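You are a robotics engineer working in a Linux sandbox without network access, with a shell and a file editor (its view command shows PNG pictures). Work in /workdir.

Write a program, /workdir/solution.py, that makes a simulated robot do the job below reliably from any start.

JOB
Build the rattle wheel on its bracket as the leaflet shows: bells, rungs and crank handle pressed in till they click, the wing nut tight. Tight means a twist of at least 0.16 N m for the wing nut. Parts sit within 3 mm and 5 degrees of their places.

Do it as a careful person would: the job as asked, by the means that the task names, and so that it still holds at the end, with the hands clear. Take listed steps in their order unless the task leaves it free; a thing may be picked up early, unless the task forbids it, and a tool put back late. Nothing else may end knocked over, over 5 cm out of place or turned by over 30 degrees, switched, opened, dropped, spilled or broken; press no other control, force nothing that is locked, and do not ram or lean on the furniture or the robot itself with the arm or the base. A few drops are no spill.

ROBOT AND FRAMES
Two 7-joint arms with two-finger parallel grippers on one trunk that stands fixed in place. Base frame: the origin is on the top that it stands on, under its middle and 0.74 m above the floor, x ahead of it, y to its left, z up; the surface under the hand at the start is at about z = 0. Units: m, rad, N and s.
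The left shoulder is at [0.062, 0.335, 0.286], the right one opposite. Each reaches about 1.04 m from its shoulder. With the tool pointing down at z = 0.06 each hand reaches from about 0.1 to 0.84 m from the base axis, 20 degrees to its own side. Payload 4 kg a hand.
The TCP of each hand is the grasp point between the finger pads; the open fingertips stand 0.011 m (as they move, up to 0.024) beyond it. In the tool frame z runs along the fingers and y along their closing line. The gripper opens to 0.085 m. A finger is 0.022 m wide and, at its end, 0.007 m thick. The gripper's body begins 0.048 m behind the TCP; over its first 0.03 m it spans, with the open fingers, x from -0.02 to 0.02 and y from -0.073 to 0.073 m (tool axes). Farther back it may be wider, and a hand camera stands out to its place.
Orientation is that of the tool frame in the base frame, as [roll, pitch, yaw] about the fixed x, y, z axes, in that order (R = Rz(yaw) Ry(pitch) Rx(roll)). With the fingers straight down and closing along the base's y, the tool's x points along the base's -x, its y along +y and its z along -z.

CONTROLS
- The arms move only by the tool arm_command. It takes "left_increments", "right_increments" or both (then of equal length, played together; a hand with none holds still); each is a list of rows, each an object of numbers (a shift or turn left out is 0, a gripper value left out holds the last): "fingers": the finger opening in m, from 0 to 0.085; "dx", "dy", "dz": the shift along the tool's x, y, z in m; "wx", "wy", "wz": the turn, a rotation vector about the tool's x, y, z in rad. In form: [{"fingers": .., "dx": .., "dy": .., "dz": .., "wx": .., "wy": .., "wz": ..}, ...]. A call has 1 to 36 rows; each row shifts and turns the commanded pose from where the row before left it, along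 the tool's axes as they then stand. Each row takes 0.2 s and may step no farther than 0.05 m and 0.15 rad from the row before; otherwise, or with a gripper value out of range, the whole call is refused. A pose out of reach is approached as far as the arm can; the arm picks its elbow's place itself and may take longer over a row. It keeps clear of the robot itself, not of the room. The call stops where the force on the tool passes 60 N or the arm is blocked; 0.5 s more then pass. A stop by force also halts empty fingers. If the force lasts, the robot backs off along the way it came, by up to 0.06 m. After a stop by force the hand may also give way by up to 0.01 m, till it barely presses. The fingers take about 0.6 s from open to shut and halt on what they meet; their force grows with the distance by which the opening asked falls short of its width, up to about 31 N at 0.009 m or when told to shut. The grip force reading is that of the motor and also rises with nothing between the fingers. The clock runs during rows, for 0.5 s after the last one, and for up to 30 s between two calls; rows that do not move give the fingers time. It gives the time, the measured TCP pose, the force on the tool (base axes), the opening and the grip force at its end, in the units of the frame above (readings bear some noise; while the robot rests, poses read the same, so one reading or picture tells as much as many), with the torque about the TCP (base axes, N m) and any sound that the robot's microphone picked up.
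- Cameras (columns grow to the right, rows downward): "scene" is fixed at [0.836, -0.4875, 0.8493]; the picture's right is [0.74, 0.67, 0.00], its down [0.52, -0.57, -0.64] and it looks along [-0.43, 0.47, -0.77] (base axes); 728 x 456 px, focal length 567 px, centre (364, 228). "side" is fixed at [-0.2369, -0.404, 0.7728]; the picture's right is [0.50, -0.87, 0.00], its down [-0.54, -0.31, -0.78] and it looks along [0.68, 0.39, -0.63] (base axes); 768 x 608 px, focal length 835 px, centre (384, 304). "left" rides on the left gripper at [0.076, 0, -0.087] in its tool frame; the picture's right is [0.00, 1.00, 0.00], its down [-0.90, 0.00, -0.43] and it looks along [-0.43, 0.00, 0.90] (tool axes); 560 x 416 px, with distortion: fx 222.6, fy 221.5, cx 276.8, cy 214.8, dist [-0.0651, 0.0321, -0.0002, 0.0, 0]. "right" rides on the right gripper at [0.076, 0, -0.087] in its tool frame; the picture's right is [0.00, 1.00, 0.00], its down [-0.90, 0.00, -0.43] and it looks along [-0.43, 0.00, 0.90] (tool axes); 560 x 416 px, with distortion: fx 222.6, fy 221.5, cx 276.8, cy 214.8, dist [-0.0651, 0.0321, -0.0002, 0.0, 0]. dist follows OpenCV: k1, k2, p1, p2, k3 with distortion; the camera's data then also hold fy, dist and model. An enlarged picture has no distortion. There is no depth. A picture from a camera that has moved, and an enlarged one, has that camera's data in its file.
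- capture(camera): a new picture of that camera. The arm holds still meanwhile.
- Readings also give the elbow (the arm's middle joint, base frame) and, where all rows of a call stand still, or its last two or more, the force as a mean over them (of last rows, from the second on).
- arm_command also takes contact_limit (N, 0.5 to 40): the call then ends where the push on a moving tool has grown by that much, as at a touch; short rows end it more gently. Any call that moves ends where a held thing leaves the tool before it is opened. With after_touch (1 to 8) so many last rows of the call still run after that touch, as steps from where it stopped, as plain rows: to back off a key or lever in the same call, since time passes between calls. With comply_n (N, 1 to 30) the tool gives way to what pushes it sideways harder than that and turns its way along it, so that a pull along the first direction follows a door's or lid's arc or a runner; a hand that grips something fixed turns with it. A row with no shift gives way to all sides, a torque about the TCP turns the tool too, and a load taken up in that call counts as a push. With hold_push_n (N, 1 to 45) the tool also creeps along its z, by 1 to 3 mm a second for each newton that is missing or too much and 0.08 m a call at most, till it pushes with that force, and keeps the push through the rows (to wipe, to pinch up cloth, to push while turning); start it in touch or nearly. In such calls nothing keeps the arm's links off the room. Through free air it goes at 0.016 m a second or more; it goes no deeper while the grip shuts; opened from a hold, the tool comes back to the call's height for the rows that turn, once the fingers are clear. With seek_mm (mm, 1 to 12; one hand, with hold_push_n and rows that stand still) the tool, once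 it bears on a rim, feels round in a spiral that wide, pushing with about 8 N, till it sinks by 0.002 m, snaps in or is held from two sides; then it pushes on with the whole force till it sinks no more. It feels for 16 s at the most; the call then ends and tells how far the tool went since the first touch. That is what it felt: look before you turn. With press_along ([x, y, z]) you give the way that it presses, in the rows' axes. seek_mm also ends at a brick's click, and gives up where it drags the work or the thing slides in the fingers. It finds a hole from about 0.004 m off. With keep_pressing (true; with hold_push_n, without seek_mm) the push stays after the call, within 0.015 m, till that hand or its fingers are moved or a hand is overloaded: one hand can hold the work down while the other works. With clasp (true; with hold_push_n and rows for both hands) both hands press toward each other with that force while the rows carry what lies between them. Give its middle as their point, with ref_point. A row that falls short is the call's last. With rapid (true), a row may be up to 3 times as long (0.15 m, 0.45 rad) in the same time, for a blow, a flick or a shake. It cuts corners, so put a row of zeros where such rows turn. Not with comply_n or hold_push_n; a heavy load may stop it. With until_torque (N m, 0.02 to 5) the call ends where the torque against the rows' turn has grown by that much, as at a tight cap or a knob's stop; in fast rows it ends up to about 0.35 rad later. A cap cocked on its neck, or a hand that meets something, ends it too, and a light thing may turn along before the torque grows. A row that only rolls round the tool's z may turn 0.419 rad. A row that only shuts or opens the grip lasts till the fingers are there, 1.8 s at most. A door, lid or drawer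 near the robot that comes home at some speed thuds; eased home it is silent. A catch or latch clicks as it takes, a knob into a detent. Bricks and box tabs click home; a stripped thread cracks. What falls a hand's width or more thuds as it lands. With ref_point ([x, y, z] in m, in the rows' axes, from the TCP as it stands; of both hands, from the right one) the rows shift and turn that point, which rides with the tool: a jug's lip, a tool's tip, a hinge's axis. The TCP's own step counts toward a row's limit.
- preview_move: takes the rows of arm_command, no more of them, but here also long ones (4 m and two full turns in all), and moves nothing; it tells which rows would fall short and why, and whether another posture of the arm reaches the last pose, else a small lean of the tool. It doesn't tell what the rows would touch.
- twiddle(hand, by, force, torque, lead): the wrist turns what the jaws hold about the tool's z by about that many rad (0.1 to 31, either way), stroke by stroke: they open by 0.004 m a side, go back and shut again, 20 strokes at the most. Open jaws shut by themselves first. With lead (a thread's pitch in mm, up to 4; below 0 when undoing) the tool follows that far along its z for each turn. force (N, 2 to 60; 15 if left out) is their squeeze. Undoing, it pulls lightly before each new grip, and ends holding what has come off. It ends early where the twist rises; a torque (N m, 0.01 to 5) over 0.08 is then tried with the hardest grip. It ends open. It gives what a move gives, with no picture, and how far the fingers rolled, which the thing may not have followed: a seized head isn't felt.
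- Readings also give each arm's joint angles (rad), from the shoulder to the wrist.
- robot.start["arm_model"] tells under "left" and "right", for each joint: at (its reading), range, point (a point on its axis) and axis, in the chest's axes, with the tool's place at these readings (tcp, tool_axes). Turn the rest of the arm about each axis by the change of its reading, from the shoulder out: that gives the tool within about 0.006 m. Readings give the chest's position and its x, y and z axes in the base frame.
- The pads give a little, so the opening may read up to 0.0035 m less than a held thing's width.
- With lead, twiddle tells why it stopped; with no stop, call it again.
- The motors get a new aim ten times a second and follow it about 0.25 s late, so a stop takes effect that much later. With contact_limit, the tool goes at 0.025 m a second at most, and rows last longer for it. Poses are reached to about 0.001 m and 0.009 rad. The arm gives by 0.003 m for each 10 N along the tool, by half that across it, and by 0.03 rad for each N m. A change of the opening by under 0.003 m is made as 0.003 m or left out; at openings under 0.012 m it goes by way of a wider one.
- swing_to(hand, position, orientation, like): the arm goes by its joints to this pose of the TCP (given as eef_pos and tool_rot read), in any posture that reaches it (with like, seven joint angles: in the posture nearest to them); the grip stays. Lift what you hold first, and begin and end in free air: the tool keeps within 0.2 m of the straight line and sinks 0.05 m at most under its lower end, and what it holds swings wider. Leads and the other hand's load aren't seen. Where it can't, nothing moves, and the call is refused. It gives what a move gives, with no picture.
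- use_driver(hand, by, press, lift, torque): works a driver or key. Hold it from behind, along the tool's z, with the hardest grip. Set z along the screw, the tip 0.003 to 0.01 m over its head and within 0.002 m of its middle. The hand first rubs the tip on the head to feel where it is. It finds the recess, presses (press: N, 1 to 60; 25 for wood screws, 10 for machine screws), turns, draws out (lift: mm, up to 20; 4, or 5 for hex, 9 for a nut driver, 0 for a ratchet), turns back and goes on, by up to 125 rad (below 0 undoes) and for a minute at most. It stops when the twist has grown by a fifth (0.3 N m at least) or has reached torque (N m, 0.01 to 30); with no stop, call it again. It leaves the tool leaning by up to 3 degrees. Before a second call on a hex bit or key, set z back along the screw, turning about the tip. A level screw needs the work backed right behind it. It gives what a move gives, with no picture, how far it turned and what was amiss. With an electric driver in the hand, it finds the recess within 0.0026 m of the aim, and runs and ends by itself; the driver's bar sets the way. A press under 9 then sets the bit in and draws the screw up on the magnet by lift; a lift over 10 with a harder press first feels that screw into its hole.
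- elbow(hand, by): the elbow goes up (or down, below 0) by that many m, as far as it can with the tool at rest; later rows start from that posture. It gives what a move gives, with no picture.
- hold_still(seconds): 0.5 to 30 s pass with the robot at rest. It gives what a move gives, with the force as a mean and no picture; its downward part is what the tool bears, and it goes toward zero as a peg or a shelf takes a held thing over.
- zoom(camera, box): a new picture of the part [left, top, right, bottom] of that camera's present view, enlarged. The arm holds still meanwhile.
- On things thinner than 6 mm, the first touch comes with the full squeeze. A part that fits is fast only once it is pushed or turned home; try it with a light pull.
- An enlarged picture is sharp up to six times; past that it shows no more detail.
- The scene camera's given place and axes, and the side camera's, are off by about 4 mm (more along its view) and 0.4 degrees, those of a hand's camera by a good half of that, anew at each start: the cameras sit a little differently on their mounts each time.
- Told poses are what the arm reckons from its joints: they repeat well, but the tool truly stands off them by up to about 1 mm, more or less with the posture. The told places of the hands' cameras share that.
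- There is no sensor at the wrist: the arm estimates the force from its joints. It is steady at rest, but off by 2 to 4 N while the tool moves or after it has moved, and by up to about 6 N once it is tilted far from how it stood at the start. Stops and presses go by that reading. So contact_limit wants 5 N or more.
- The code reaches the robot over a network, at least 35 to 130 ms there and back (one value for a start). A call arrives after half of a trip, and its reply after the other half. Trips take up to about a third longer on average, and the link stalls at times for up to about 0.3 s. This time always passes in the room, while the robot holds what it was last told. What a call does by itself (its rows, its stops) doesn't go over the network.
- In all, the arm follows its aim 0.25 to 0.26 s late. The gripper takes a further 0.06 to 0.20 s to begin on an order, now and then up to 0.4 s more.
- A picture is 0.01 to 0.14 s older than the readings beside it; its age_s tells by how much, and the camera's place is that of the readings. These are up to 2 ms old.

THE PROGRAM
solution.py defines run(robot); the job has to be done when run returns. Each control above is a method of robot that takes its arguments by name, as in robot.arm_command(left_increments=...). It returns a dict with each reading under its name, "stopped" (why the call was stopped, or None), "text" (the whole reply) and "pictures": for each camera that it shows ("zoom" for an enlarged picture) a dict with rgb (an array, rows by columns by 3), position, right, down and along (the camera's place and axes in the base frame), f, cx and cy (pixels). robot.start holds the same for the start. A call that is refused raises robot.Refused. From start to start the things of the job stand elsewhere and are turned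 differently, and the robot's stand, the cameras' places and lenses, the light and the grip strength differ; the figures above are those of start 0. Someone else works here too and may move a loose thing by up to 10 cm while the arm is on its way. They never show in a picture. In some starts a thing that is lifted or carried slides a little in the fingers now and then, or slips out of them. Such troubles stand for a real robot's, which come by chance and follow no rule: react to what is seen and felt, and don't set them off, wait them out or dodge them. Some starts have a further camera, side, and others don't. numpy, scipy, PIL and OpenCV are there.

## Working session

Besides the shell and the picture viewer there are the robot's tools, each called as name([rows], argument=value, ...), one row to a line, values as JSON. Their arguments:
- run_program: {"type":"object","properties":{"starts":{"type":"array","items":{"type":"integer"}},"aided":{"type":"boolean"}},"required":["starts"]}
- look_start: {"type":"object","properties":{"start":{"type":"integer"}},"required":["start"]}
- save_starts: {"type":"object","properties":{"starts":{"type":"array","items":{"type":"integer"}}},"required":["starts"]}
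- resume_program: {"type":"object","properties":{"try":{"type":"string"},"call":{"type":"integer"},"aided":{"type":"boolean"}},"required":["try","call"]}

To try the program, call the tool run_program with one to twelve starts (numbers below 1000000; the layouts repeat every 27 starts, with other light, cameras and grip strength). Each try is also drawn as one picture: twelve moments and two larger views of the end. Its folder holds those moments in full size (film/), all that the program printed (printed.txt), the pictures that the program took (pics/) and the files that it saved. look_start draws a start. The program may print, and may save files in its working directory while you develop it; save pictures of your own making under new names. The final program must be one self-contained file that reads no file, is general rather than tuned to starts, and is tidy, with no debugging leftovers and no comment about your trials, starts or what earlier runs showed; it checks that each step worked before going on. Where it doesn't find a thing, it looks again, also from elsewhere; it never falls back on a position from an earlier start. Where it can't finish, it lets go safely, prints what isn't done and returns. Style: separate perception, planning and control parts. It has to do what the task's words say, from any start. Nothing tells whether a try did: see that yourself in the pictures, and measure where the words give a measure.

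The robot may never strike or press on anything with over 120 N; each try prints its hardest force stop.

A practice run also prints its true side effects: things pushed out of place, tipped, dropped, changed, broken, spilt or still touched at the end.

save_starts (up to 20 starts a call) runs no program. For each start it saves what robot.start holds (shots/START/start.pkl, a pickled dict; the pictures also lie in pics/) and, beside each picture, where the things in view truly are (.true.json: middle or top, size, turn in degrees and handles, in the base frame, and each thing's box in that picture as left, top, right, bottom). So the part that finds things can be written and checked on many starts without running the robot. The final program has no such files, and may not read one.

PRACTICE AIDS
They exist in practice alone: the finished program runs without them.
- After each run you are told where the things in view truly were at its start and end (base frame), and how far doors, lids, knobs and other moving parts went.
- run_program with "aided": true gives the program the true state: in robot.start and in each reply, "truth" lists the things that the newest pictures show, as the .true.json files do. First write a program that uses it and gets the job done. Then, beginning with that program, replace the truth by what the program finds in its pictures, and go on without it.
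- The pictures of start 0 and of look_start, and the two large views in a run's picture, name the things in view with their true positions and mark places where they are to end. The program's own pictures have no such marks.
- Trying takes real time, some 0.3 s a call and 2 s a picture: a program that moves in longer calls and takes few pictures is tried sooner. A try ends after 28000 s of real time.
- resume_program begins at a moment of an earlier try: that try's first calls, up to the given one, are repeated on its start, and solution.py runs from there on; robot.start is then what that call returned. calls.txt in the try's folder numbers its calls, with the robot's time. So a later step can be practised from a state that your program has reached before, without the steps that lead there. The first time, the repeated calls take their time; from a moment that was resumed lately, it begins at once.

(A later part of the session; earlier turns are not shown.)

run_program(starts=[33,35,37,38,40,30], aided=true)

```text
start 33: the program ran to its end; ended at 1099 s after 638 calls; force stops 0; side effects: none; picture: runs/032_start33/film.png
truly, at the start (base frame, m): axle spacer middle [0.522, -0.139, 0.027], turned -91.0 degrees; hub disc middle [0.18, -0.081, 0.029], turned -104.0 degrees; cover disc middle [0.213, 0.084, 0.013], turned 89.0 degrees; nylon washer middle [0.572, -0.14, 0.029], turned -91.0 degrees; spool rung middle [0.524, -0.039, 0.037], turned -91.0 degrees; spool rung middle [0.526, 0.011, 0.037], turned -91.0 degrees; spool rung middle [0.574, -0.04, 0.037], turned -91.0 degrees; spool rung middle [0.576, 0.01, 0.037], turned -91.0 degrees; spool rung middle [0.624, -0.041, 0.037], turned -91.0 degrees; spool rung middle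 [0.625, 0.009, 0.037], turned -91.0 degrees; brass bell middle [0.523, -0.089, 0.034], turned -91.0 degrees; brass bell middle [0.573, -0.09, 0.034], turned -91.0 degrees; crank handle middle [0.623, -0.091, 0.035], turned -91.0 degrees; wing nut middle [0.622, -0.141, 0.03], turned 79.0 degrees; rattle wheel leaflet middle [0.512, 0.256, 0.133], turned -10.0 degrees; parts holder middle [0.574, -0.065, 0.016], turned -1.0 degrees
truly, at the end (base frame, m): axle spacer middle [0.4, 0.015, 0.023], turned -104.0 degrees; hub disc middle [0.4, 0.015, 0.059], turned 180.0 degrees; cover disc middle [0.4, 0.015, 0.101], turned -1.0 degrees; nylon washer middle [0.4, 0.015, 0.117], turned -76.0 degrees; spool rung middle [0.378, 0.053, 0.066], turned -134.0 degrees; spool rung middle [0.422, -0.024, 0.066], turned -153.0 degrees; spool rung middle [0.444, 0.014, 0.066], turned -136.0 degrees; spool rung middle [0.356, 0.015, 0.066], turned -136.0 degrees; spool rung middle [0.422, 0.053, 0.066], turned -119.0 degrees; spool rung middle [0.378, -0.023, 0.066], turned -137.0 degrees; brass bell middle [0.377, 0.002, 0.056], turned 37.0 degrees; brass bell middle [0.422, 0.028, 0.056], turned -153.0 degrees; crank handle middle [0.438, 0.036, 0.113], turned -75.0 degrees; wing nut middle [0.4, 0.015, 0.13], turned 104.0 degrees; rattle wheel leaflet middle [0.512, 0.256, 0.133], turned -10.0 degrees
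art33
NO SIDE CAMERA
finding the things: the holder did not show clearly
INJECT hub disc 0.15
hub disc on the axle: the hub disc slipped out of the fingers
INJECT bell 0.44
bell 1 pressed in: the bell slipped out of the fingers
INJECT bell 0.15
bell 2 pressed in: the bell slipped out of the fingers

['== done wheel left as shown call 637 left 0 t 1095.2 real 1260']

start 35: the program ran to its end; ended at 1062 s after 588 calls; force stops 0; side effects: none; picture: runs/032_start35/film.png
truly, at the start (base frame, m): axle spacer middle [0.474, -0.119, 0.027], turned -108.0 degrees; hub disc middle [0.189, -0.134, 0.029], turned -103.0 degrees; cover disc middle [0.184, 0.06, 0.013], turned 102.0 degrees; nylon washer middle [0.522, -0.134, 0.029], turned -108.0 degrees; spool rung middle [0.505, -0.024, 0.037], turned -108.0 degrees; spool rung middle [0.52, 0.024, 0.037], turned -108.0 degrees; spool rung middle [0.553, -0.039, 0.037], turned -108.0 degrees; spool rung middle [0.568, 0.009, 0.037], turned -108.0 degrees; spool rung middle [0.6, -0.054, 0.037], turned -108.0 degrees; spool rung middle [0.616, -0.007, 0.037], turned -108.0 degrees; brass bell middle [0.49, -0.071, 0.034], turned -108.0 degrees; brass bell middle [0.537, -0.086, 0.034], turned -108.0 degrees; crank handle middle [0.585, -0.102, 0.035], turned -108.0 degrees; wing nut middle [0.57, -0.149, 0.03], turned 62.0 degrees; rattle wheel leaflet middle [0.528, 0.255, 0.133], turned 18.0 degrees; parts holder middle [0.545, -0.063, 0.016], turned -18.0 degrees
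truly, at the end (base frame, m): axle spacer middle [0.4, 0.015, 0.023], turned -74.0 degrees; hub disc middle [0.4, 0.015, 0.059], turned 179.0 degrees; cover disc middle [0.4, 0.015, 0.101], turned -1.0 degrees; nylon washer middle [0.4, 0.015, 0.117], turned -107.0 degrees; spool rung middle [0.356, 0.015, 0.066], turned 130.0 degrees; spool rung middle [0.421, -0.024, 0.066], turned -158.0 degrees; spool rung middle [0.378, 0.053, 0.066], turned 179.0 degrees; spool rung middle [0.422, 0.052, 0.066], turned -179.0 degrees; spool rung middle [0.377, -0.023, 0.066], turned -167.0 degrees; spool rung middle [0.444, 0.014, 0.066], turned -179.0 degrees; brass bell middle [0.422, 0.027, 0.056], turned -146.0 degrees; brass bell middle [0.377, 0.002, 0.056], turned -150.0 degrees; crank handle middle [0.438, 0.036, 0.113], turned -121.0 degrees; wing nut middle [0.4, 0.015, 0.13], turned 135.0 degrees
art35
NO SIDE CAMERA
finding the things: the holder did not show clearly
INJECT hub disc 0.69
hub disc on the axle: the hub disc slipped out of the fingers
INJECT bell 0.16
bell 1 pressed in: the bell slipped out of the fingers
INJECT rung 0.11
rung 2 pressed in: the rung slipped out of the fingers

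['== done wheel left as shown call 587 left 0 t 1057.8 real 1167']

start 37: the program ran to its end; ended at 863 s after 533 calls; force stops 0; side effects: none; picture: runs/032_start37/film.png
truly, at the start (base frame, m): axle spacer middle [0.571, -0.372, 0.027], turned 34.0 degrees; hub disc middle [0.768, -0.34, 0.029], turned -156.0 degrees; cover disc middle [0.686, -0.548, 0.013], turned -60.0 degrees; nylon washer middle [0.542, -0.33, 0.029], turned 34.0 degrees; spool rung middle [0.488, -0.428, 0.037], turned 34.0 degrees; spool rung middle [0.447, -0.456, 0.037], turned 34.0 degrees; spool rung middle [0.46, -0.387, 0.037], turned 34.0 degrees; spool rung middle [0.418, -0.415, 0.037], turned 34.0 degrees; spool rung middle [0.432, -0.345, 0.037], turned 34.0 degrees; spool rung middle [0.39, -0.373, 0.037], turned 34.0 degrees; brass bell middle [0.529, -0.4, 0.034], turned 34.0 degrees; brass bell middle [0.501, -0.359, 0.034], turned 34.0 degrees; crank handle middle [0.473, -0.317, 0.035], turned 34.0 degrees; wing nut middle [0.514, -0.289, 0.03], turned -156.0 degrees; rattle wheel leaflet middle [0.391, -0.693, 0.133], turned 139.0 degrees; checked napkin middle [0.367, -0.113, 0.001], its own corners [[0.579, -0.112, 0.002], [0.368, 0.099, 0.0], [0.155, -0.113, 0.0], [0.368, -0.325, 0.0]], 100% lying open
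truly, at the end (base frame, m): axle spacer middle [0.591, -0.47, 0.023], turned 63.0 degrees; hub disc middle [0.591, -0.47, 0.059], turned -47.0 degrees; cover disc middle [0.591, -0.47, 0.101], turned 134.0 degrees; nylon washer middle [0.591, -0.47, 0.117], turned -37.0 degrees; spool rung middle [0.548, -0.48, 0.066], turned -177.0 degrees; spool rung middle [0.603, -0.428, 0.066], turned 164.0 degrees; spool rung middle [0.621, -0.502, 0.066], turned 149.0 degrees; spool rung middle [0.578, -0.512, 0.066], turned -179.0 degrees; spool rung middle [0.561, -0.438, 0.066], turned 164.0 degrees; spool rung middle [0.634, -0.46, 0.066], turned 163.0 degrees; brass bell middle [0.616, -0.478, 0.056], turned 160.0 degrees; brass bell middle [0.566, -0.463, 0.056], turned 167.0 degrees; crank handle middle [0.549, -0.458, 0.113], turned -21.0 degrees; wing nut middle [0.59, -0.47, 0.13], turned -179.0 degrees; rattle wheel leaflet middle [0.391, -0.693, 0.133], turned 139.0 degrees

NO SIDE CAMERA
finding the things: the holder did not show clearly
INJECT hub disc 0.62
hub disc on the axle: the hub disc slipped out of the fingers
INJECT rung 0.42
rung 3 pressed in: the rung slipped out of the fingers
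INJECT washer 0.48
washer on the axle: the washer slipped out of the fingers

['== done wheel left as shown call 532 left 0 t 859.9 real 972']

start 38: the program ran to its end; ended at 1022 s after 582 calls; force stops 0; side effects: none; picture: runs/032_start38/film.png
truly, at the start (base frame, m): axle spacer middle [0.518, -0.058, 0.027], turned -94.0 degrees; hub disc middle [0.206, -0.106, 0.029], turned 103.0 degrees; cover disc middle [0.158, 0.12, 0.013], turned -154.0 degrees; nylon washer middle [0.568, -0.062, 0.029], turned -94.0 degrees; spool rung middle [0.525, 0.042, 0.037], turned -94.0 degrees; spool rung middle [0.529, 0.092, 0.037], turned -94.0 degrees; spool rung middle [0.575, 0.038, 0.037], turned -94.0 degrees; spool rung middle [0.579, 0.088, 0.037], turned -94.0 degrees; spool rung middle [0.625, 0.034, 0.037], turned -94.0 degrees; spool rung middle [0.629, 0.084, 0.037], turned -94.0 degrees; brass bell middle [0.522, -0.008, 0.034], turned -94.0 degrees; brass bell middle [0.572, -0.012, 0.034], turned -94.0 degrees; crank handle middle [0.622, -0.015, 0.035], turned -94.0 degrees; wing nut middle [0.618, -0.065, 0.03], turned 76.0 degrees; rattle wheel leaflet middle [0.517, 0.289, 0.133], turned 17.0 degrees; parts holder middle [0.573, 0.013, 0.016], turned -4.0 degrees
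truly, at the end (base frame, m): axle spacer middle [0.4, 0.015, 0.023], turned -95.0 degrees; hub disc middle [0.4, 0.015, 0.059], turned -1.0 degrees; cover disc middle [0.4, 0.015, 0.101], turned -1.0 degrees; nylon washer middle [0.4, 0.015, 0.117], turned -138.0 degrees; spool rung middle [0.421, -0.024, 0.066], turned 119.0 degrees; spool rung middle [0.378, 0.053, 0.066], turned 179.0 degrees; spool rung middle [0.356, 0.015, 0.066], turned 161.0 degrees; spool rung middle [0.422, 0.052, 0.066], turned -165.0 degrees; spool rung middle [0.444, 0.014, 0.066], turned 151.0 degrees; spool rung middle [0.377, -0.023, 0.066], turned 134.0 degrees; brass bell middle [0.377, 0.002, 0.056], turned -158.0 degrees; brass bell middle [0.422, 0.027, 0.056], turned -150.0 degrees; crank handle middle [0.438, 0.036, 0.113], turned -136.0 degrees; wing nut middle [0.4, 0.015, 0.13], turned 90.0 degrees; rattle wheel leaflet middle [0.517, 0.289, 0.133], turned 17.0 degrees
cwd /workdir/runs/032_start38
INJECT rung 0.41
rung 3 pressed in: the rung slipped out of the fingers
INJECT washer 0.78
washer on the axle: the washer slipped out of the fingers
INJECT wing nut 0.11
wing nut tight: the wing nut slipped out of the fingers

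['== done wheel left as shown call 581 left 0 t 1018.4 real 1179']

start 40: the program ran to its end; ended at 788 s after 511 calls; force stops 0; side effects: none; picture: runs/032_start40/film.png
truly, at the start (base frame, m): axle spacer middle [0.524, -0.17, 0.027], turned -71.0 degrees; hub disc middle [0.296, 0.025, 0.029], turned 141.0 degrees; cover disc middle [0.106, 0.161, 0.013], turned -149.0 degrees; nylon washer middle [0.572, -0.154, 0.029], turned -71.0 degrees; spool rung middle [0.492, -0.075, 0.037], turned -71.0 degrees; spool rung middle [0.476, -0.028, 0.037], turned -71.0 degrees; spool rung middle [0.54, -0.059, 0.037], turned -71.0 degrees; spool rung middle [0.524, -0.011, 0.037], turned -71.0 degrees; spool rung middle [0.587, -0.043, 0.037], turned -71.0 degrees; spool rung middle [0.571, 0.005, 0.037], turned -71.0 degrees; brass bell middle [0.508, -0.122, 0.034], turned -71.0 degrees; brass bell middle [0.556, -0.106, 0.034], turned -71.0 degrees; crank handle middle [0.603, -0.09, 0.035], turned -71.0 degrees; wing nut middle [0.619, -0.137, 0.03], turned 99.0 degrees; rattle wheel leaflet middle [0.514, 0.323, 0.133], turned 0.0 degrees; parts holder middle [0.548, -0.082, 0.016], turned 19.0 degrees
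truly, at the end (base frame, m): axle spacer middle [0.4, 0.015, 0.023], turned -70.0 degrees; hub disc middle [0.4, 0.015, 0.059], turned 1.0 degrees; cover disc middle [0.4, 0.015, 0.101], turned 1.0 degrees; nylon washer middle [0.4, 0.015, 0.117], turned -68.0 degrees; spool rung middle [0.378, -0.023, 0.066], turned 165.0 degrees; spool rung middle [0.377, 0.053, 0.066], turned -164.0 degrees; spool rung middle [0.444, 0.015, 0.066], turned -166.0 degrees; spool rung middle [0.422, -0.023, 0.066], turned 166.0 degrees; spool rung middle [0.421, 0.053, 0.066], turned -89.0 degrees; spool rung middle [0.356, 0.015, 0.066], turned 179.0 degrees; brass bell middle [0.422, 0.028, 0.056], turned 98.0 degrees; brass bell middle [0.377, 0.002, 0.056], turned 162.0 degrees; crank handle middle [0.437, 0.037, 0.113], turned -60.0 degrees; wing nut middle [0.4, 0.015, 0.13], turned 120.0 degrees; rattle wheel leaflet middle [0.514, 0.323, 0.133], turned 0.0 degrees
cwd /workdir/runs/032_start40
INJECT rung 0.34
rung 4 pressed in: the rung slipped out of the fingers
INJECT rung 0.54
rung 6 pressed in: the rung slipped out of the fingers
INJECT washer 0.71
washer on the axle: the washer slipped out of the fingers

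['== done wheel left as shown call 510 left 0 t 783.9 real 913']

start 30: the program ran to its end; ended at 843 s after 566 calls; force stops 0; side effects: none; picture: runs/032_start30/film.png
truly, at the start (base frame, m): axle spacer middle [0.422, -0.147, 0.027], turned -95.0 degrees; hub disc middle [0.192, -0.135, 0.029], turned 134.0 degrees; cover disc middle [0.117, 0.162, 0.013], turned 117.0 degrees; nylon washer middle [0.472, -0.152, 0.029], turned -95.0 degrees; spool rung middle [0.431, -0.048, 0.037], turned -95.0 degrees; spool rung middle [0.436, 0.002, 0.037], turned -95.0 degrees; spool rung middle [0.481, -0.052, 0.037], turned -95.0 degrees; spool rung middle [0.486, -0.003, 0.037], turned -95.0 degrees; spool rung middle [0.531, -0.057, 0.037], turned -95.0 degrees; spool rung middle [0.535, -0.007, 0.037], turned -95.0 degrees; brass bell middle [0.427, -0.098, 0.034], turned -95.0 degrees; brass bell middle [0.477, -0.102, 0.034], turned -95.0 degrees; crank handle middle [0.526, -0.107, 0.035], turned -95.0 degrees; wing nut middle [0.522, -0.157, 0.03], turned 75.0 degrees; rattle wheel leaflet middle [0.479, 0.247, 0.133], turned 3.0 degrees; parts holder middle [0.479, -0.077, 0.016], turned -5.0 degrees
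truly, at the end (base frame, m): axle spacer middle [0.35, -0.035, 0.023], turned -61.0 degrees; hub disc middle [0.349, -0.035, 0.059], turned 2.0 degrees; cover disc middle [0.35, -0.035, 0.101], turned 1.0 degrees; nylon washer middle [0.35, -0.035, 0.117], turned -75.0 degrees; spool rung middle [0.326, 0.002, 0.066], turned -163.0 degrees; spool rung middle [0.373, -0.073, 0.066], turned -53.0 degrees; spool rung middle [0.306, -0.036, 0.066], turned 162.0 degrees; spool rung middle [0.393, -0.034, 0.066], turned 156.0 degrees; spool rung middle [0.329, -0.074, 0.066], turned 105.0 degrees; spool rung middle [0.37, 0.004, 0.066], turned 136.0 degrees; brass bell middle [0.327, -0.049, 0.056], turned -149.0 degrees; brass bell middle [0.372, -0.022, 0.056], turned -148.0 degrees; crank handle middle [0.387, -0.013, 0.113], turned -139.0 degrees; wing nut middle [0.35, -0.035, 0.13], turned 87.0 degrees; rattle wheel leaflet middle [0.479, 0.247, 0.133], turned 3.0 degrees
032_start30
INJECT spacer 0.89
spacer on the axle: the spacer slipped out of the fingers
INJECT rung 0.69
rung 2 pressed in: the rung slipped out of the fingers
INJECT rung 0.08
rung 3 pressed in: the rung slipped out of the fingers
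cover disc on the rungs: the cover disc slipped out of the fingers

['== done wheel left as shown call 565 left 0 t 839.0 real 1019']
```

View /workdir/runs/032_start30/film.png

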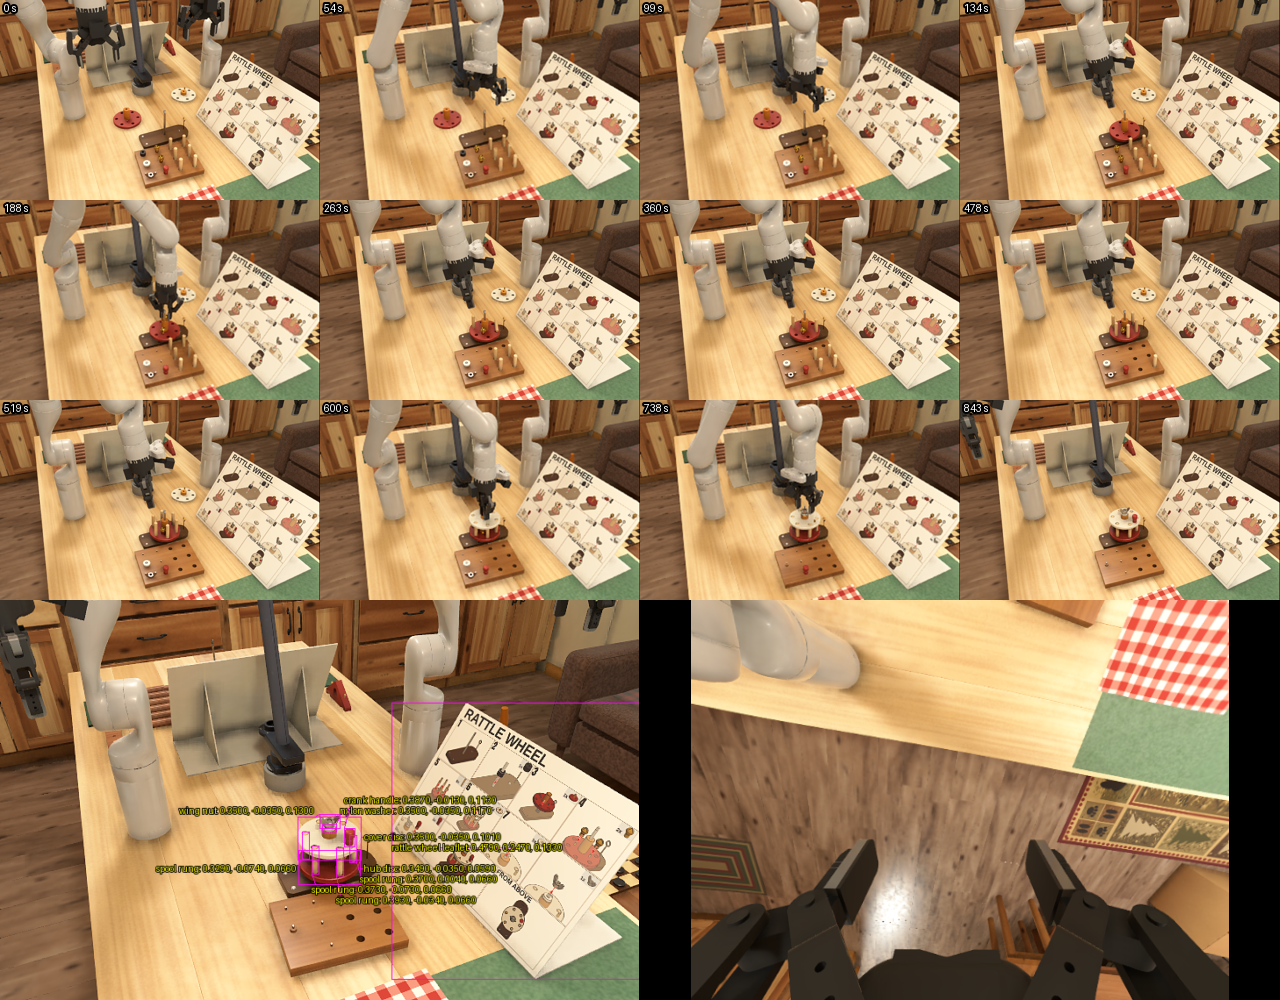

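```bash
cd /workdir; n=$(grep -n "cover disc slipped" runs/032_start30/out.txt | cut -d: -f1); W=150 dev/ln 032_start30 $((n-8)) $((n+22)); for r in runs/032_*; do echo $r $(grep -c find_part $r/out.txt) finds, $(grep -c "plan_rescue" $r/out.txt) rescues, $(grep -c plan_push $r/out.txt) pushes; done
```

```text
  #370 528s r (116.0 160.5 61.4 h87 t0.2) n3  F[3.4, -0.4, 0.1] Tz0.01 g39.6 q7 -0.26  
  #371 530s r (116.5 160.9 36.1 h86 t0.2) n6 contact=8 F[1.1, 0.8, -0.5] Tz0.12 g39.6 q7 -0.28  
  #372 531s r (116.4 161.0 36.2 h86 t-0.3) n1  F[1.0, -0.2, -0.3] Tz-0.04 g27.2 q7 -0.29  
    fit cover disc pic[150] (116.2 161.0 0.1 y146.7 l0.0) sup 0.92 n339 d[ 0.4  0.1  0.  -0.  -0.   0.1]
      in hand, expected (116.6 160.9 0.1 y146.6 l0.0)
      truth cover disc [117. 162.  13.] yaw 117.0 tilt 0
  #374 533s r (177.7 108.0 92.9 h85 t-0.2) n21  F[0.8, -0.4, 0.1] Tz-0.20 g0.0 q7 -0.15 stopped in row 8 (right hand): the held thing left the tool; t
cover disc on the rungs: the cover disc slipped out of the fingers
  #375 534s r (177.7 108.5 93.0 h85 t-0.2) n1  F[0.8, 0.1, 0.6] Tz-0.19 g0.0 q7 -0.15  
  #376 536s r (177.5 107.7 137.8 h85 t-0.2) n5 contact=20 F[1.3, 0.9, -0.6] Tz-0.07 g0.0 q7 -0.11  
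  #377 539s r (397.9 -106.7 237.2 h72 t12.1) n10  F[0.1, 1.3, -0.7] Tz0.00 g85.1 q7 0.74  
    fit hub disc pic[152] (349.5 -35.9 29.6 y140.5 l0.0) sup 0.90 n1133 d[-0.9 -0.  -0.4  0.   0.   0.1]
    find cover disc [('1.10', '(145.6 139.7 0.0 y30.2 l0.0)')] ['1.09', '1.09', '1.09']  1.8s
  #382 545s r (166.9 128.0 126.5 h-30 t-21.9) n18  F[2.1, 0.4, 0.4] Tz0.01 g85.1 q7 -1.31  
  #384 549s r (157.1 162.1 126.4 h60 t-22.1) n15  F[2.5, -0.1, 0.7] Tz-0.09 g85.1 q7 -0.40  
  #386 552s r (145.8 92.0 188.7 h90 t14.8) n11  F[0.3, -0.5, -0.8] Tz0.01 g85.1 q7 0.03  
    find_part cover disc pic[155, 156, 157] at [146. 140.  13.] -> (138.3 143.3 -0.0 y30.1 l0.4) sup 0.94 n963 ev 15.3 9.0s
      truth cover disc [139. 144.  13.] yaw 120.0 tilt 0
  #388 561s r (397.6 -105.7 236.4 h72 t12.1) n10  F[-0.5, 1.2, -1.8] Tz-0.14 g85.1 q7 0.77  
    fit hub disc pic[159] (349.4 -35.9 29.7 y140.4 l0.0) sup 0.90 n1133 d[-0.9 -0.  -0.3  0.   0.  -0.1]
    plan_transfer cost 0.50 right pick (138.3 143.3 36.2 h90 t0.0) place (349.4 -35.9 123.9 h20 t0.0) w28
  #391 563s r (348.7 -34.7 155.1 h91 t0.2) n5  F[0.8, -0.4, 0.4] Tz0.02 g85.1 q7 0.55  
    fit hub disc pic[160] (349.7 -35.3 30.1 y140.5 l0.0) sup 0.88 n1129 d[-0.7 -0.6  0.   0.   0.   0.1]
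  #393 565s r (397.1 -105.8 237.5 h72 t12.0) n5  F[1.5, 2.4, -1.1] Tz0.12 g85.1 q7 0.76  
    fit hub disc pic[162] (349.0 -35.5 29.6 y140.5 l0.0) sup 0.91 n1134 d[-0.3 -0.1 -0.4  0.   0.  -0. ]
runs/032_start30 5 finds, 1 rescues, 0 pushes
runs/032_start33 11 finds, 3 rescues, 1 pushes
runs/032_start35 13 finds, 1 rescues, 0 pushes
runs/032_start37 4 finds, 0 rescues, 0 pushes
runs/032_start38 10 finds, 0 rescues, 0 pushes
runs/032_start40 4 finds, 1 rescues, 0 pushes
```

```bash
cd /workdir; grep -n "INJECT\|find_part\|leads\|plan_rescue\|plan_push\|^bell\|== done" runs/032_start33/out.txt | cut -c1-150 | sed -n 2,32p; n=$(grep -n "plan_push" runs/032_start33/out.txt | cut -d: -f1); W=130 dev/ln 032_start33 $((n-4)) $((n+5))
```

```text
66:== done spacer on the axle call 49 left 15 t 114.4 real 153
83:INJECT hub disc 0.15
95:    find_part hub disc pic[24, 25, 26] at [180. -80.  29.] -> (180.6 -80.5 -0.1 y44.0 l0.1) sup 0.90 n973 ev 14.0 10.1s
124:== done hub disc on the axle call 90 left 14 t 184.2 real 226
139:INJECT bell 0.44
141:bell 1 pressed in: the bell slipped out of the fingers
149:    leads [[453.0, -489.0, 8.0], [543.0, -396.0, 8.0], [505.0, -77.0, 26.0], [411.0, -412.0, 8.0], [567.0, -208.0, 8.0]] 
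153:    find_part bell pic[41, 42, 43] at [ 453. -489.    8.] -> (379.3 -492.9 8.4 y-17.8 l81.4) sup 0.27 n231 ev -2.7 16.4s
158:    find_part bell pic[44, 45, 46] at [ 543. -396.    8.] -> (458.3 -399.5 8.0 y-27.1 l70.0) sup 0.31 n203 ev -2.0 14.0s
163:    find_part bell pic[47, 48, 49] at [505. -77.  26.] -> (491.9 -53.6 10.0 y166.1 l89.9) sup 0.81 n142 ev 4.3 12.5s
171:    plan_rescue -> None 4.7s
172:    plan_push -> ok 15.6s
185:    find_part bell pic[55, 56, 57] at [488. -91.  10.] -> (490.9 -79.1 10.3 y173.8 l89.6) sup 0.72 n247 ev 4.3 16.1s
187:    plan_rescue cost 16.52 right pick (480.8 -95.1 30.7 h-10 t-12.6) place (518.8 -119.4 49.7 h135 t0.0) w29 5.6s
210:    find_part bell pic[63, 64, 65] at [ 515. -114.   29.] -> (504.4 -124.5 26.4 y57.6 l76.3) sup 0.75 n235 ev 4.7 19.8s
212:    plan_rescue cost 5.69 right pick (523.8 -105.4 51.6 h44 t-16.3) place (523.8 -129.7 52.3 h120 t60.0) w20 6.5s
235:    find_part bell pic[71, 72, 73] at [ 515. -114.   34.] -> (514.8 -115.0 20.9 y-15.1 l1.3) sup 0.80 n233 ev 5.3 19.0s
274:== done bell 1 pressed in call 217 left 13 t 465.1 real 605
290:INJECT bell 0.15
292:bell 2 pressed in: the bell slipped out of the fingers
300:    leads [[879.0, -84.0, 8.0], [864.0, -204.0, 8.0], [610.0, 138.0, 8.0]] 
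306:    find_part bell pic[88, 89, 90] at [879. -84.   8.] -> (905.0 -156.4 7.5 y79.1 l67.4) sup 0.27 n236 ev -2.7 12.7s
317:    find_part bell pic[91, 92] at [ 864. -204.    8.] -> (829.9 -184.5 4.1 y132.0 l74.8) sup 0.26 n152 ev -2.3 6.6s
336:    find_part bell pic[93, 94] at [610. 138.   8.] -> (627.1 155.8 25.9 y95.5 l146.8) sup 0.46 n76 ev 0.1 7.6s
343:    find_part bell pic[95, 96, 97] at [573. -90.  26.] -> (573.4 -90.7 21.1 y9.3 l0.6) sup 0.83 n228 ev 5.7 17.0s
387:== done bell 2 pressed in call 314 left 12 t 648.6 real 794
423:== done rung 1 pressed in call 342 left 11 t 680.6 real 830
448:== done rung 2 pressed in call 360 left 10 t 703.9 real 854
484:== done rung 3 pressed in call 388 left 9 t 736.7 real 893
519:== done rung 4 pressed in call 417 left 8 t 769.1 real 932
545:== done rung 5 pressed in call 437 left 7 t 791.2 real 958
    fit hub disc pic[51] (399.3 15.1 29.3 y69.4 l0.0) sup 0.95 n563 d[ 0.4  0.7 -0.1  0.   0.   0.1]
    plan_rescue -> None 4.7s
    plan_push -> ok 15.6s
  #128 286s r (484.3 -41.4 70.3 h-1 t0.0) n11  F[1.4, -0.6, -0.2] Tz-0.03 g0.0 q7 -0.34  
  #129 288s r (484.3 -41.4 25.7 h-1 t0.0) n9 contact=8 F[0.5, -0.5, -0.2] Tz0.10 g0.0 q7 -0.31  
  #130 290s r (483.9 -64.7 25.8 h-1 t0.3) n4 contact=8 F[0.3, 0.7, -0.6] Tz0.06 g0.0 q7 -0.27  
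  #131 292s r (483.8 -65.6 71.0 h-1 t0.0) n6  F[0.9, 0.4, -0.6] Tz0.10 g0.0 q7 -0.30  
  #132 294s r (465.4 -72.3 237.1 h65 t11.9) n11  F[0.0, -0.5, -1.2] Tz-0.07 g85.2 q7 0.76  
```

run_program(starts=[58,61,66,55,56,63], aided=true)

```text
start 58: the program ran to its end; ended at 990 s after 551 calls; force stops 0; side effects: none; picture: runs/033_start58/film.png
truly, at the start (base frame, m): axle spacer middle [0.608, 0.027, 0.027], turned 96.0 degrees; hub disc middle [0.808, 0.091, 0.029], turned -88.0 degrees; cover disc middle [0.883, -0.093, 0.013], turned 153.0 degrees; nylon washer middle [0.558, 0.022, 0.029], turned 96.0 degrees; spool rung middle [0.617, -0.073, 0.037], turned 96.0 degrees; spool rung middle [0.622, -0.123, 0.037], turned 96.0 degrees; spool rung middle [0.568, -0.078, 0.037], turned 96.0 degrees; spool rung middle [0.572, -0.128, 0.037], turned 96.0 degrees; spool rung middle [0.518, -0.083, 0.037], turned 96.0 degrees; spool rung middle [0.523, -0.133, 0.037], turned 96.0 degrees; brass bell middle [0.612, -0.023, 0.034], turned 96.0 degrees; brass bell middle [0.563, -0.028, 0.034], turned 96.0 degrees; crank handle middle [0.513, -0.033, 0.035], turned 96.0 degrees; wing nut middle [0.508, 0.017, 0.03], turned -94.0 degrees; checked napkin middle [0.29, 0.08, 0.001], its own corners [[0.439, 0.23, 0.002], [0.14, 0.23, 0.0], [0.14, -0.07, 0.0], [0.44, -0.07, 0.0]], 100% lying open; rattle wheel leaflet middle [0.684, -0.314, 0.133], turned 175.0 degrees
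truly, at the end (base frame, m): axle spacer middle [0.7, -0.015, 0.023], turned 41.0 degrees; hub disc middle [0.7, -0.015, 0.059], turned 1.0 degrees; cover disc middle [0.7, -0.015, 0.101], turned -179.0 degrees; nylon washer middle [0.7, -0.015, 0.117], turned -3.0 degrees; spool rung middle [0.678, -0.053, 0.066], turned 88.0 degrees; spool rung middle [0.656, -0.015, 0.066], turned 93.0 degrees; spool rung middle [0.722, -0.053, 0.066], turned 89.0 degrees; spool rung middle [0.722, 0.024, 0.066], turned 108.0 degrees; spool rung middle [0.678, 0.023, 0.066], turned 17.0 degrees; spool rung middle [0.744, -0.014, 0.066], turned 45.0 degrees; brass bell middle [0.723, -0.002, 0.056], turned -42.0 degrees; brass bell middle [0.678, -0.028, 0.056], turned 32.0 degrees; crank handle middle [0.663, -0.037, 0.113], turned 58.0 degrees; wing nut middle [0.7, -0.015, 0.13], turned -120.0 degrees
cwd /workdir/runs/033_start58
INJECT rung 0.78
rung 1 pressed in: the rung slipped out of the fingers
INJECT rung 0.34
rung 4 pressed in: the rung slipped out of the fingers
INJECT washer 0.08
washer on the axle: the washer slipped out of the fingers

['== done wheel left as shown call 550 left 0 t 984.9 real 1048']

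start 61: the program ran to its end; ended at 456 s after 198 calls; force stops 0; side effects: none; picture: runs/033_start61/film.png
truly, at the start (base frame, m): axle spacer middle [0.624, 0.143, 0.027], turned 79.0 degrees; hub disc middle [0.82, 0.062, 0.029], turned -22.0 degrees; cover disc middle [0.82, -0.117, 0.013], turned 101.0 degrees; nylon washer middle [0.575, 0.153, 0.029], turned 79.0 degrees; spool rung middle [0.605, 0.045, 0.037], turned 79.0 degrees; spool rung middle [0.595, -0.004, 0.037], turned 79.0 degrees; spool rung middle [0.556, 0.054, 0.037], turned 79.0 degrees; spool rung middle [0.546, 0.005, 0.037], turned 79.0 degrees; spool rung middle [0.507, 0.064, 0.037], turned 79.0 degrees; spool rung middle [0.497, 0.015, 0.037], turned 79.0 degrees; brass bell middle [0.614, 0.094, 0.034], turned 79.0 degrees; brass bell middle [0.565, 0.104, 0.034], turned 79.0 degrees; crank handle middle [0.516, 0.113, 0.035], turned 79.0 degrees; wing nut middle [0.526, 0.162, 0.03], turned -111.0 degrees; parts holder middle [0.561, 0.079, 0.016], turned 169.0 degrees; rattle wheel leaflet middle [0.75, -0.306, 0.133], turned -178.0 degrees
truly, at the end (base frame, m): axle spacer middle [0.7, -0.015, 0.023], turned 9.0 degrees; hub disc middle [0.7, -0.014, 0.059], turned -30.0 degrees; cover disc middle [0.82, -0.117, 0.013], turned 101.0 degrees; nylon washer middle [0.575, 0.153, 0.029], turned 79.0 degrees; spool rung middle [0.605, 0.045, 0.037], turned 79.0 degrees; spool rung middle [0.595, -0.004, 0.037], turned 79.0 degrees; spool rung middle [0.556, 0.054, 0.037], turned 79.0 degrees; spool rung middle [0.546, 0.005, 0.037], turned 79.0 degrees; spool rung middle [0.507, 0.064, 0.037], turned 79.0 degrees; spool rung middle [0.497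, 0.015, 0.037], turned 79.0 degrees; brass bell middle [0.905, 0.044, 0.01], turned 86.0 degrees; brass bell middle [0.565, 0.104, 0.034], turned 79.0 degrees; crank handle middle [0.516, 0.113, 0.035], turned 79.0 degrees; wing nut middle [0.526, 0.162, 0.03], turned -111.0 degrees
o way there; nothing moved
bell 1 pressed in: it found no way there; nothing moved
bell 1 pressed in: it found no way there; nothing moved
Stopped: bell 1 pressed in: it failed 5 times. Not done: bell 1 pressed in, bell 2 pressed in, rung 1 pressed in, rung 2 pressed in, rung 3 pressed in, rung 4 p

['== done hub disc on the axle call 83 left 14 t 181.3 real 230']

start 66: the program ran to its end; ended at 1028 s after 594 calls; force stops 0; side effects: none; picture: runs/033_start66/film.png
truly, at the start (base frame, m): axle spacer middle [0.657, -0.323, 0.027], turned 41.0 degrees; hub disc middle [0.734, -0.685, 0.029], turned -155.0 degrees; cover disc middle [0.596, -0.6, 0.013], turned -40.0 degrees; nylon washer middle [0.624, -0.286, 0.029], turned 41.0 degrees; spool rung middle [0.581, -0.389, 0.037], turned 41.0 degrees; spool rung middle [0.544, -0.422, 0.037], turned 41.0 degrees; spool rung middle [0.549, -0.351, 0.037], turned 41.0 degrees; spool rung middle [0.511, -0.384, 0.037], turned 41.0 degrees; spool rung middle [0.516, -0.314, 0.037], turned 41.0 degrees; spool rung middle [0.478, -0.346, 0.037], turned 41.0 degrees; brass bell middle [0.619, -0.356, 0.034], turned 41.0 degrees; brass bell middle [0.586, -0.318, 0.034], turned 41.0 degrees; crank handle middle [0.553, -0.281, 0.035], turned 41.0 degrees; wing nut middle [0.591, -0.248, 0.03], turned -149.0 degrees; rattle wheel leaflet middle [0.422, -0.721, 0.133], turned 137.0 degrees; checked napkin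 middle [0.367, -0.113, 0.001], its own corners [[0.579, -0.112, 0.002], [0.368, 0.099, 0.0], [0.155, -0.113, 0.0], [0.368, -0.325, 0.0]], 100% lying open
truly, at the end (base frame, m): axle spacer middle [0.591, -0.47, 0.023], turned 34.0 degrees; hub disc middle [0.591, -0.47, 0.059], turned -46.0 degrees; cover disc middle [0.591, -0.47, 0.101], turned 134.0 degrees; nylon washer middle [0.591, -0.47, 0.117], turned 28.0 degrees; spool rung middle [0.603, -0.428, 0.066], turned 124.0 degrees; spool rung middle [0.579, -0.513, 0.066], turned 160.0 degrees; spool rung middle [0.634, -0.46, 0.066], turned 118.0 degrees; spool rung middle [0.56, -0.439, 0.066], turned 149.0 degrees; spool rung middle [0.548, -0.481, 0.066], turned 61.0 degrees; spool rung middle [0.621, -0.502, 0.066], turned 117.0 degrees; brass bell middle [0.616, -0.477, 0.056], turned -119.0 degrees; brass bell middle [0.566, -0.463, 0.056], turned 166.0 degrees; crank handle middle [0.548, -0.459, 0.113], turned -1.0 degrees; wing nut middle [0.59, -0.47, 0.13], turned -164.0 degrees
cwd /workdir/runs/033_start66
INJECT bell 0.88
bell 1 pressed in: the bell slipped out of the fingers
INJECT rung 0.33
rung 2 pressed in: the rung slipped out of the fingers
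INJECT cover disc 0.26
cover disc on the rungs: the cover disc slipped out of the fingers

['== done wheel left as shown call 593 left 0 t 1024.0 real 1121']

start 55: the program ran to its end; ended at 350 s after 185 calls; force stops 0; side effects: none; picture: runs/033_start55/film.png
truly, at the start (base frame, m): axle spacer middle [0.528, -0.113, 0.027], turned -85.0 degrees; hub disc middle [0.275, -0.054, 0.029], turned 89.0 degrees; cover disc middle [0.298, 0.133, 0.013], turned 84.0 degrees; nylon washer middle [0.577, -0.109, 0.029], turned -85.0 degrees; spool rung middle [0.519, -0.013, 0.037], turned -85.0 degrees; spool rung middle [0.514, 0.037, 0.037], turned -85.0 degrees; spool rung middle [0.569, -0.009, 0.037], turned -85.0 degrees; spool rung middle [0.564, 0.041, 0.037], turned -85.0 degrees; spool rung middle [0.618, -0.005, 0.037], turned -85.0 degrees; spool rung middle [0.614, 0.045, 0.037], turned -85.0 degrees; brass bell middle [0.523, -0.063, 0.034], turned -85.0 degrees; brass bell middle [0.573, -0.059, 0.034], turned -85.0 degrees; crank handle middle [0.623, -0.054, 0.035], turned -85.0 degrees; wing nut middle [0.627, -0.104, 0.03], turned 85.0 degrees; rattle wheel leaflet middle [0.438, 0.326, 0.133], turned -5.0 degrees; parts holder middle [0.571, -0.034, 0.016], turned 5.0 degrees
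truly, at the end (base frame, m): axle spacer middle [0.4, 0.015, 0.023], turned -59.0 degrees; hub disc middle [0.4, 0.015, 0.059], turned 67.0 degrees; cover disc middle [0.298, 0.133, 0.013], turned 84.0 degrees; nylon washer middle [0.577, -0.109, 0.029], turned -85.0 degrees; spool rung middle [0.519, -0.013, 0.037], turned -85.0 degrees; spool rung middle [0.514, 0.037, 0.037], turned -85.0 degrees; spool rung middle [0.569, -0.009, 0.037], turned -85.0 degrees; spool rung middle [0.564, 0.041, 0.037], turned -85.0 degrees; spool rung middle [0.618, -0.005, 0.037], turned -85.0 degrees; spool rung middle [0.614, 0.045, 0.037], turned -85.0 degrees; brass bell middle [0.403, -0.01, 0.056], turned -70.0 degrees; brass bell middle [0.513, -0.038, 0.034], turned -90.0 degrees; crank handle middle [0.623, -0.054, 0.035], turned -85.0 degrees; wing nut middle [0.627, -0.104, 0.03], turned 85.0 degrees; rattle wheel leaflet middle [0.438, 0.326, 0.133], turned -5.0 degrees
o way there; nothing moved
bell 2 pressed in: it found no way there; nothing moved
bell 2 pressed in: it found no way there; nothing moved
Stopped: bell 2 pressed in: it failed 5 times. Not done: bell 2 pressed in, rung 1 pressed in, rung 2 pressed in, rung 3 pressed in, rung 4 pressed in, rung 5 p

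['== done bell 1 pressed in call 102 left 13 t 185.8 real 238']

start 56: the program ran to its end; ended at 1420 s after 545 calls; force stops 0; side effects: none; picture: runs/033_start56/film.png
truly, at the start (base frame, m): axle spacer middle [0.494, -0.121, 0.027], turned -96.0 degrees; hub disc middle [0.26, -0.124, 0.029], turned -57.0 degrees; cover disc middle [0.211, 0.036, 0.013], turned 93.0 degrees; nylon washer middle [0.544, -0.126, 0.029], turned -96.0 degrees; spool rung middle [0.505, -0.022, 0.037], turned -96.0 degrees; spool rung middle [0.51, 0.028, 0.037], turned -96.0 degrees; spool rung middle [0.554, -0.027, 0.037], turned -96.0 degrees; spool rung middle [0.56, 0.023, 0.037], turned -96.0 degrees; spool rung middle [0.604, -0.032, 0.037], turned -96.0 degrees; spool rung middle [0.609, 0.018, 0.037], turned -96.0 degrees; brass bell middle [0.499, -0.071, 0.034], turned -96.0 degrees; brass bell middle [0.549, -0.077, 0.034], turned -96.0 degrees; crank handle middle [0.599, -0.082, 0.035], turned -96.0 degrees; wing nut middle [0.594, -0.132, 0.03], turned 74.0 degrees; rattle wheel leaflet middle [0.462, 0.324, 0.133], turned -3.0 degrees; parts holder middle [0.552, -0.052, 0.016], turned -6.0 degrees
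truly, at the end (base frame, m): axle spacer middle [0.517, -0.134, 0.03], turned 15.0 degrees; hub disc middle [0.26, -0.124, 0.029], turned -57.0 degrees; cover disc middle [0.211, 0.036, 0.013], turned 93.0 degrees; nylon washer middle [0.547, -0.125, 0.029], turned -124.0 degrees; spool rung middle [0.506, -0.021, 0.037], turned -97.0 degrees; spool rung middle [0.51, 0.028, 0.037], turned -96.0 degrees; spool rung middle [0.555, -0.027, 0.037], turned -96.0 degrees; spool rung middle [0.56, 0.023, 0.037], turned -96.0 degrees; spool rung middle [0.605, -0.032, 0.037], turned -96.0 degrees; spool rung middle [0.61, 0.018, 0.037], turned -96.0 degrees; brass bell middle [0.5, -0.071, 0.034], turned -96.0 degrees; brass bell middle [0.55, -0.076, 0.034], turned -96.0 degrees; crank handle middle [0.6, -0.082, 0.035], turned -96.0 degrees; wing nut middle [0.594, -0.131, 0.03], turned 74.0 degrees; rattle wheel leaflet middle [0.462, 0.324, 0.133], turned -3.0 degrees
he axle: the spacer could not be taken
spacer on the axle: the spacer could not be taken
spacer on the axle: the spacer could not be taken
Stopped: spacer on the axle: it failed 5 times. Not done: spacer on the axle, hub disc on the axle, bell 1 pressed in, bell 2 pressed in, rung 1 pressed in, run

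['== done finding the things call 21 left 16 t 61.9 real 97']

start 63: the program ran to its end; ended at 12160 s after 4472 calls; force stops 0; side effects: none; picture: runs/033_start63/film.png
truly, at the start (base frame, m): axle spacer middle [0.482, -0.055, 0.027], turned -95.0 degrees; hub disc middle [0.313, -0.111, 0.029], turned -69.0 degrees; cover disc middle [0.192, 0.079, 0.013], turned -2.0 degrees; nylon washer middle [0.532, -0.06, 0.029], turned -95.0 degrees; spool rung middle [0.492, 0.044, 0.037], turned -95.0 degrees; spool rung middle [0.496, 0.094, 0.037], turned -95.0 degrees; spool rung middle [0.541, 0.04, 0.037], turned -95.0 degrees; spool rung middle [0.546, 0.089, 0.037], turned -95.0 degrees; spool rung middle [0.591, 0.035, 0.037], turned -95.0 degrees; spool rung middle [0.596, 0.085, 0.037], turned -95.0 degrees; brass bell middle [0.487, -0.005, 0.034], turned -95.0 degrees; brass bell middle [0.537, -0.01, 0.034], turned -95.0 degrees; crank handle middle [0.587, -0.015, 0.035], turned -95.0 degrees; wing nut middle [0.582, -0.065, 0.03], turned 75.0 degrees; rattle wheel leaflet middle [0.445, 0.303, 0.133], turned 2.0 degrees
truly, at the end (base frame, m): axle spacer middle [0.4, 0.015, 0.023], turned -99.0 degrees; hub disc middle [0.335, -0.028, 0.04], turned -81.0 degrees; cover disc middle [0.192, 0.079, 0.013], turned -2.0 degrees; nylon washer middle [0.532, -0.06, 0.029], turned -95.0 degrees; spool rung middle [0.492, 0.044, 0.037], turned -95.0 degrees; spool rung middle [0.496, 0.094, 0.037], turned -95.0 degrees; spool rung middle [0.541, 0.04, 0.037], turned -95.0 degrees; spool rung middle [0.546, 0.089, 0.037], turned -95.0 degrees; spool rung middle [0.591, 0.035, 0.037], turned -95.0 degrees; spool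 rung middle [0.596, 0.085, 0.037], turned -95.0 degrees; brass bell middle [0.487, -0.005, 0.034], turned -95.0 degrees; brass bell middle [0.537, -0.01, 0.034], turned -95.0 degrees; crank handle middle [0.587, -0.015, 0.035], turned -95.0 degrees; wing nut middle [0.582, -0.065, 0.03], turned 75.0 degrees; rattle wheel leaflet middle [0.445, 0.303, 0.133], turned 2.0 degrees
he commanded pose is now the m
hub disc on the axle: the hub disc could not be taken
hub disc on the axle: the hub disc could not be taken
Stopped: hub disc on the axle: it failed 5 times. Not done: hub disc on the axle, bell 1 pressed in, bell 2 pressed in, rung 1 pressed in, rung 2 pressed in, ru

['== done spacer on the axle call 48 left 15 t 112.8 real 166']
```

```bash
cd /workdir; n=$(grep -n "no way there" runs/033_start55/out.txt | head -1 | cut -d: -f1); sed -n "$((n-22)),$((n+8))p" runs/033_start55/out.txt | cut -c1-200; grep -h swing_to runs/033_*/out.txt runs/032_*/out.txt | awk '{print $3,$5,$6,$7,$8,$9,$16,$17,$18,$19,$20,$21}' | awk '{printf "%s %.1f\n",$1,$8}' | sort | uniq -c
```

```text
  #148 270s r (296.0 -66.2 122.8 h-30 t-22.1) n19  F[0.7, -1.4, 1.1] Tz-0.03 g85.2 q3 0.34 q5 -0.59 q7 -0.59  
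  #150 273s r (287.2 -31.4 122.8 h60 t-22.1) n13  F[-0.3, -0.6, -0.1] Tz-0.17 g85.2 q3 0.07 q5 0.00 q7 0.12  
  #152 275s r (274.6 -101.0 184.5 h90 t15.0) n7  F[-0.4, -0.5, 0.3] Tz-0.02 g85.2 q3 -0.32 q5 -0.29 q7 1.16  
    find_part bell pic[57, 58, 59] at [274. -54.   9.] -> (266.0 -39.1 6.3 y-117.9 l76.5) sup 0.84 n256 ev 6.2 22.3s
      truth brass bell [273. -51.   9.] yaw 73.0 tilt 76
    plan_rescue cost 4.92 right pick (279.8 -62.8 31.5 h-60 t-16.5) place (517.6 -56.7 52.3 h105 t60.0) w20 9.4s
  #154 303s r (286.0 -74.0 74.7 h-60 t-16.5) n24  F[1.0, -1.2, 0.9] Tz-0.06 g31.6 q3 0.10 q5 -0.73 q7 -0.96  
    locate bell pic[60] (266.1 -39.1 6.0 y-117.5 l76.5) sup 0.83 n222 d[-0.   0.1 -0.  -0.4 -0.2  0.1]
  #156 304s r (283.6 -69.5 56.3 h-60 t-16.4) n3  F[-0.1, -0.1, 0.8] Tz0.09 g31.6 q3 0.08 q5 -0.80 q7 -0.90  
  #157 306s r (280.3 -62.7 31.5 h-60 t-16.4) n6 contact=8 F[-0.5, -0.5, 0.7] Tz0.08 g31.6 q3 0.01 q5 -0.88 q7 -0.82  
  #158 307s r (279.8 -62.8 31.6 h-59 t-16.7) n1  F[0.2, -0.9, 0.7] Tz0.14 g19.2 q3 0.01 q5 -0.88 q7 -0.81  
    fit bell pic[61] (265.5 -38.4 6.0 y-117.5 l76.5) sup 0.79 n187 d[-0.3  0.1 -0.9  0.   0.   0. ]
      in hand, expected (265.7 -39.3 6.0 y-117.5 l76.5)
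      truth brass bell [273. -50.   9.] yaw 73.0 tilt 76
  #160 315s r (517.6 -56.5 102.8 h105 t60.0) n36  F[-2.2, -2.3, 1.1] Tz-0.26 g19.2 q3 -0.26 q5 2.23 q7 -0.71  
  #161 316s r (517.9 -55.6 65.2 h105 t59.9) n3  F[-2.7, -2.0, -0.3] Tz-0.36 g19.2 q3 -0.25 q5 2.22 q7 -0.65  
  #162 318s r (517.7 -56.0 53.1 h105 t59.9) n5 contact=7 F[-1.6, -1.2, 1.3] Tz-0.32 g19.2 q3 -0.25 q5 2.21 q7 -0.63 stopped in row 5 (right hand): the force on the tool changed by as much as was asked
  #163 318s r (517.6 -55.9 54.1 h105 t59.9) n1  F[-1.9, -1.0, 0.9] Tz-0.35 g19.2 q3 -0.25 q5 2.21 q7 -0.64  
  #164 320s r (517.6 -55.9 54.1 h105 t59.9) n1  F[-1.8, -0.9, 1.0] Tz-0.31 g31.9 q3 -0.25 q5 2.21 q7 -0.64  
  #165 321s r (524.3 -82.1 75.7 h105 t59.9) n5  F[-2.8, -0.6, 0.1] Tz-0.19 g31.9 q3 -0.23 q5 2.24 q7 -0.66  
  #166 322s r (524.6 -81.5 103.2 h105 t59.9) n3  F[-1.8, -1.0, -0.2] Tz-0.25 g31.9 q3 -0.22 q5 2.25 q7 -0.70  
  #167 328s r (332.9 -444.3 429.5 h100 t-0.1) n16  F[0.1, 0.7, -1.3] Tz0.01 g31.9 q3 2.06 q5 2.91 q7 -0.60  
bell 2 pressed in: it found no way there; nothing moved
  #169 329s r (333.8 -444.9 429.4 h100 t-0.1) n1  F[-0.5, 0.5, -1.1] Tz-0.04 g37.9 q3 2.05 q5 2.92 q7 -0.61  
  #170 331s r (333.6 -444.9 474.6 h100 t-0.1) n6 contact=20 F[0.4, -0.4, -0.3] Tz0.19 g37.9 q3 2.00 q5 2.94 q7 -0.65  
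  #171 332s r (333.3 -445.0 429.9 h100 t-0.1) n3  F[0.3, 0.6, 1.4] Tz0.09 g37.9 q3 2.05 q5 2.92 q7 -0.61  
bell 2 pressed in: it found no way there; nothing moved
  #173 334s r (333.3 -445.0 430.0 h100 t-0.1) n1  F[0.3, 0.6, 1.4] Tz0.09 g43.9 q3 2.05 q5 2.92 q7 -0.61  
  #174 336s r (333.4 -444.7 474.4 h100 t-0.1) n6 contact=20 F[0.1, 0.2, -1.3] Tz-0.02 g43.9 q3 2.00 q5 2.94 q7 -0.65  
  #175 337s r (333.1 -444.5 430.0 h100 t-0.1) n3  F[-0.4, 0.7, 1.9] Tz-0.09 g43.9 q3 2.06 q5 2.92 q7 -0.61  
bell 2 pressed in: it found no way there; nothing moved
      2 l -0.1
      5 l 0.0
      1 l 0.1
     22 r -0.0
     57 r -0.1
     26 r 0.0
     14 r 0.1
      3 r 0.2
```

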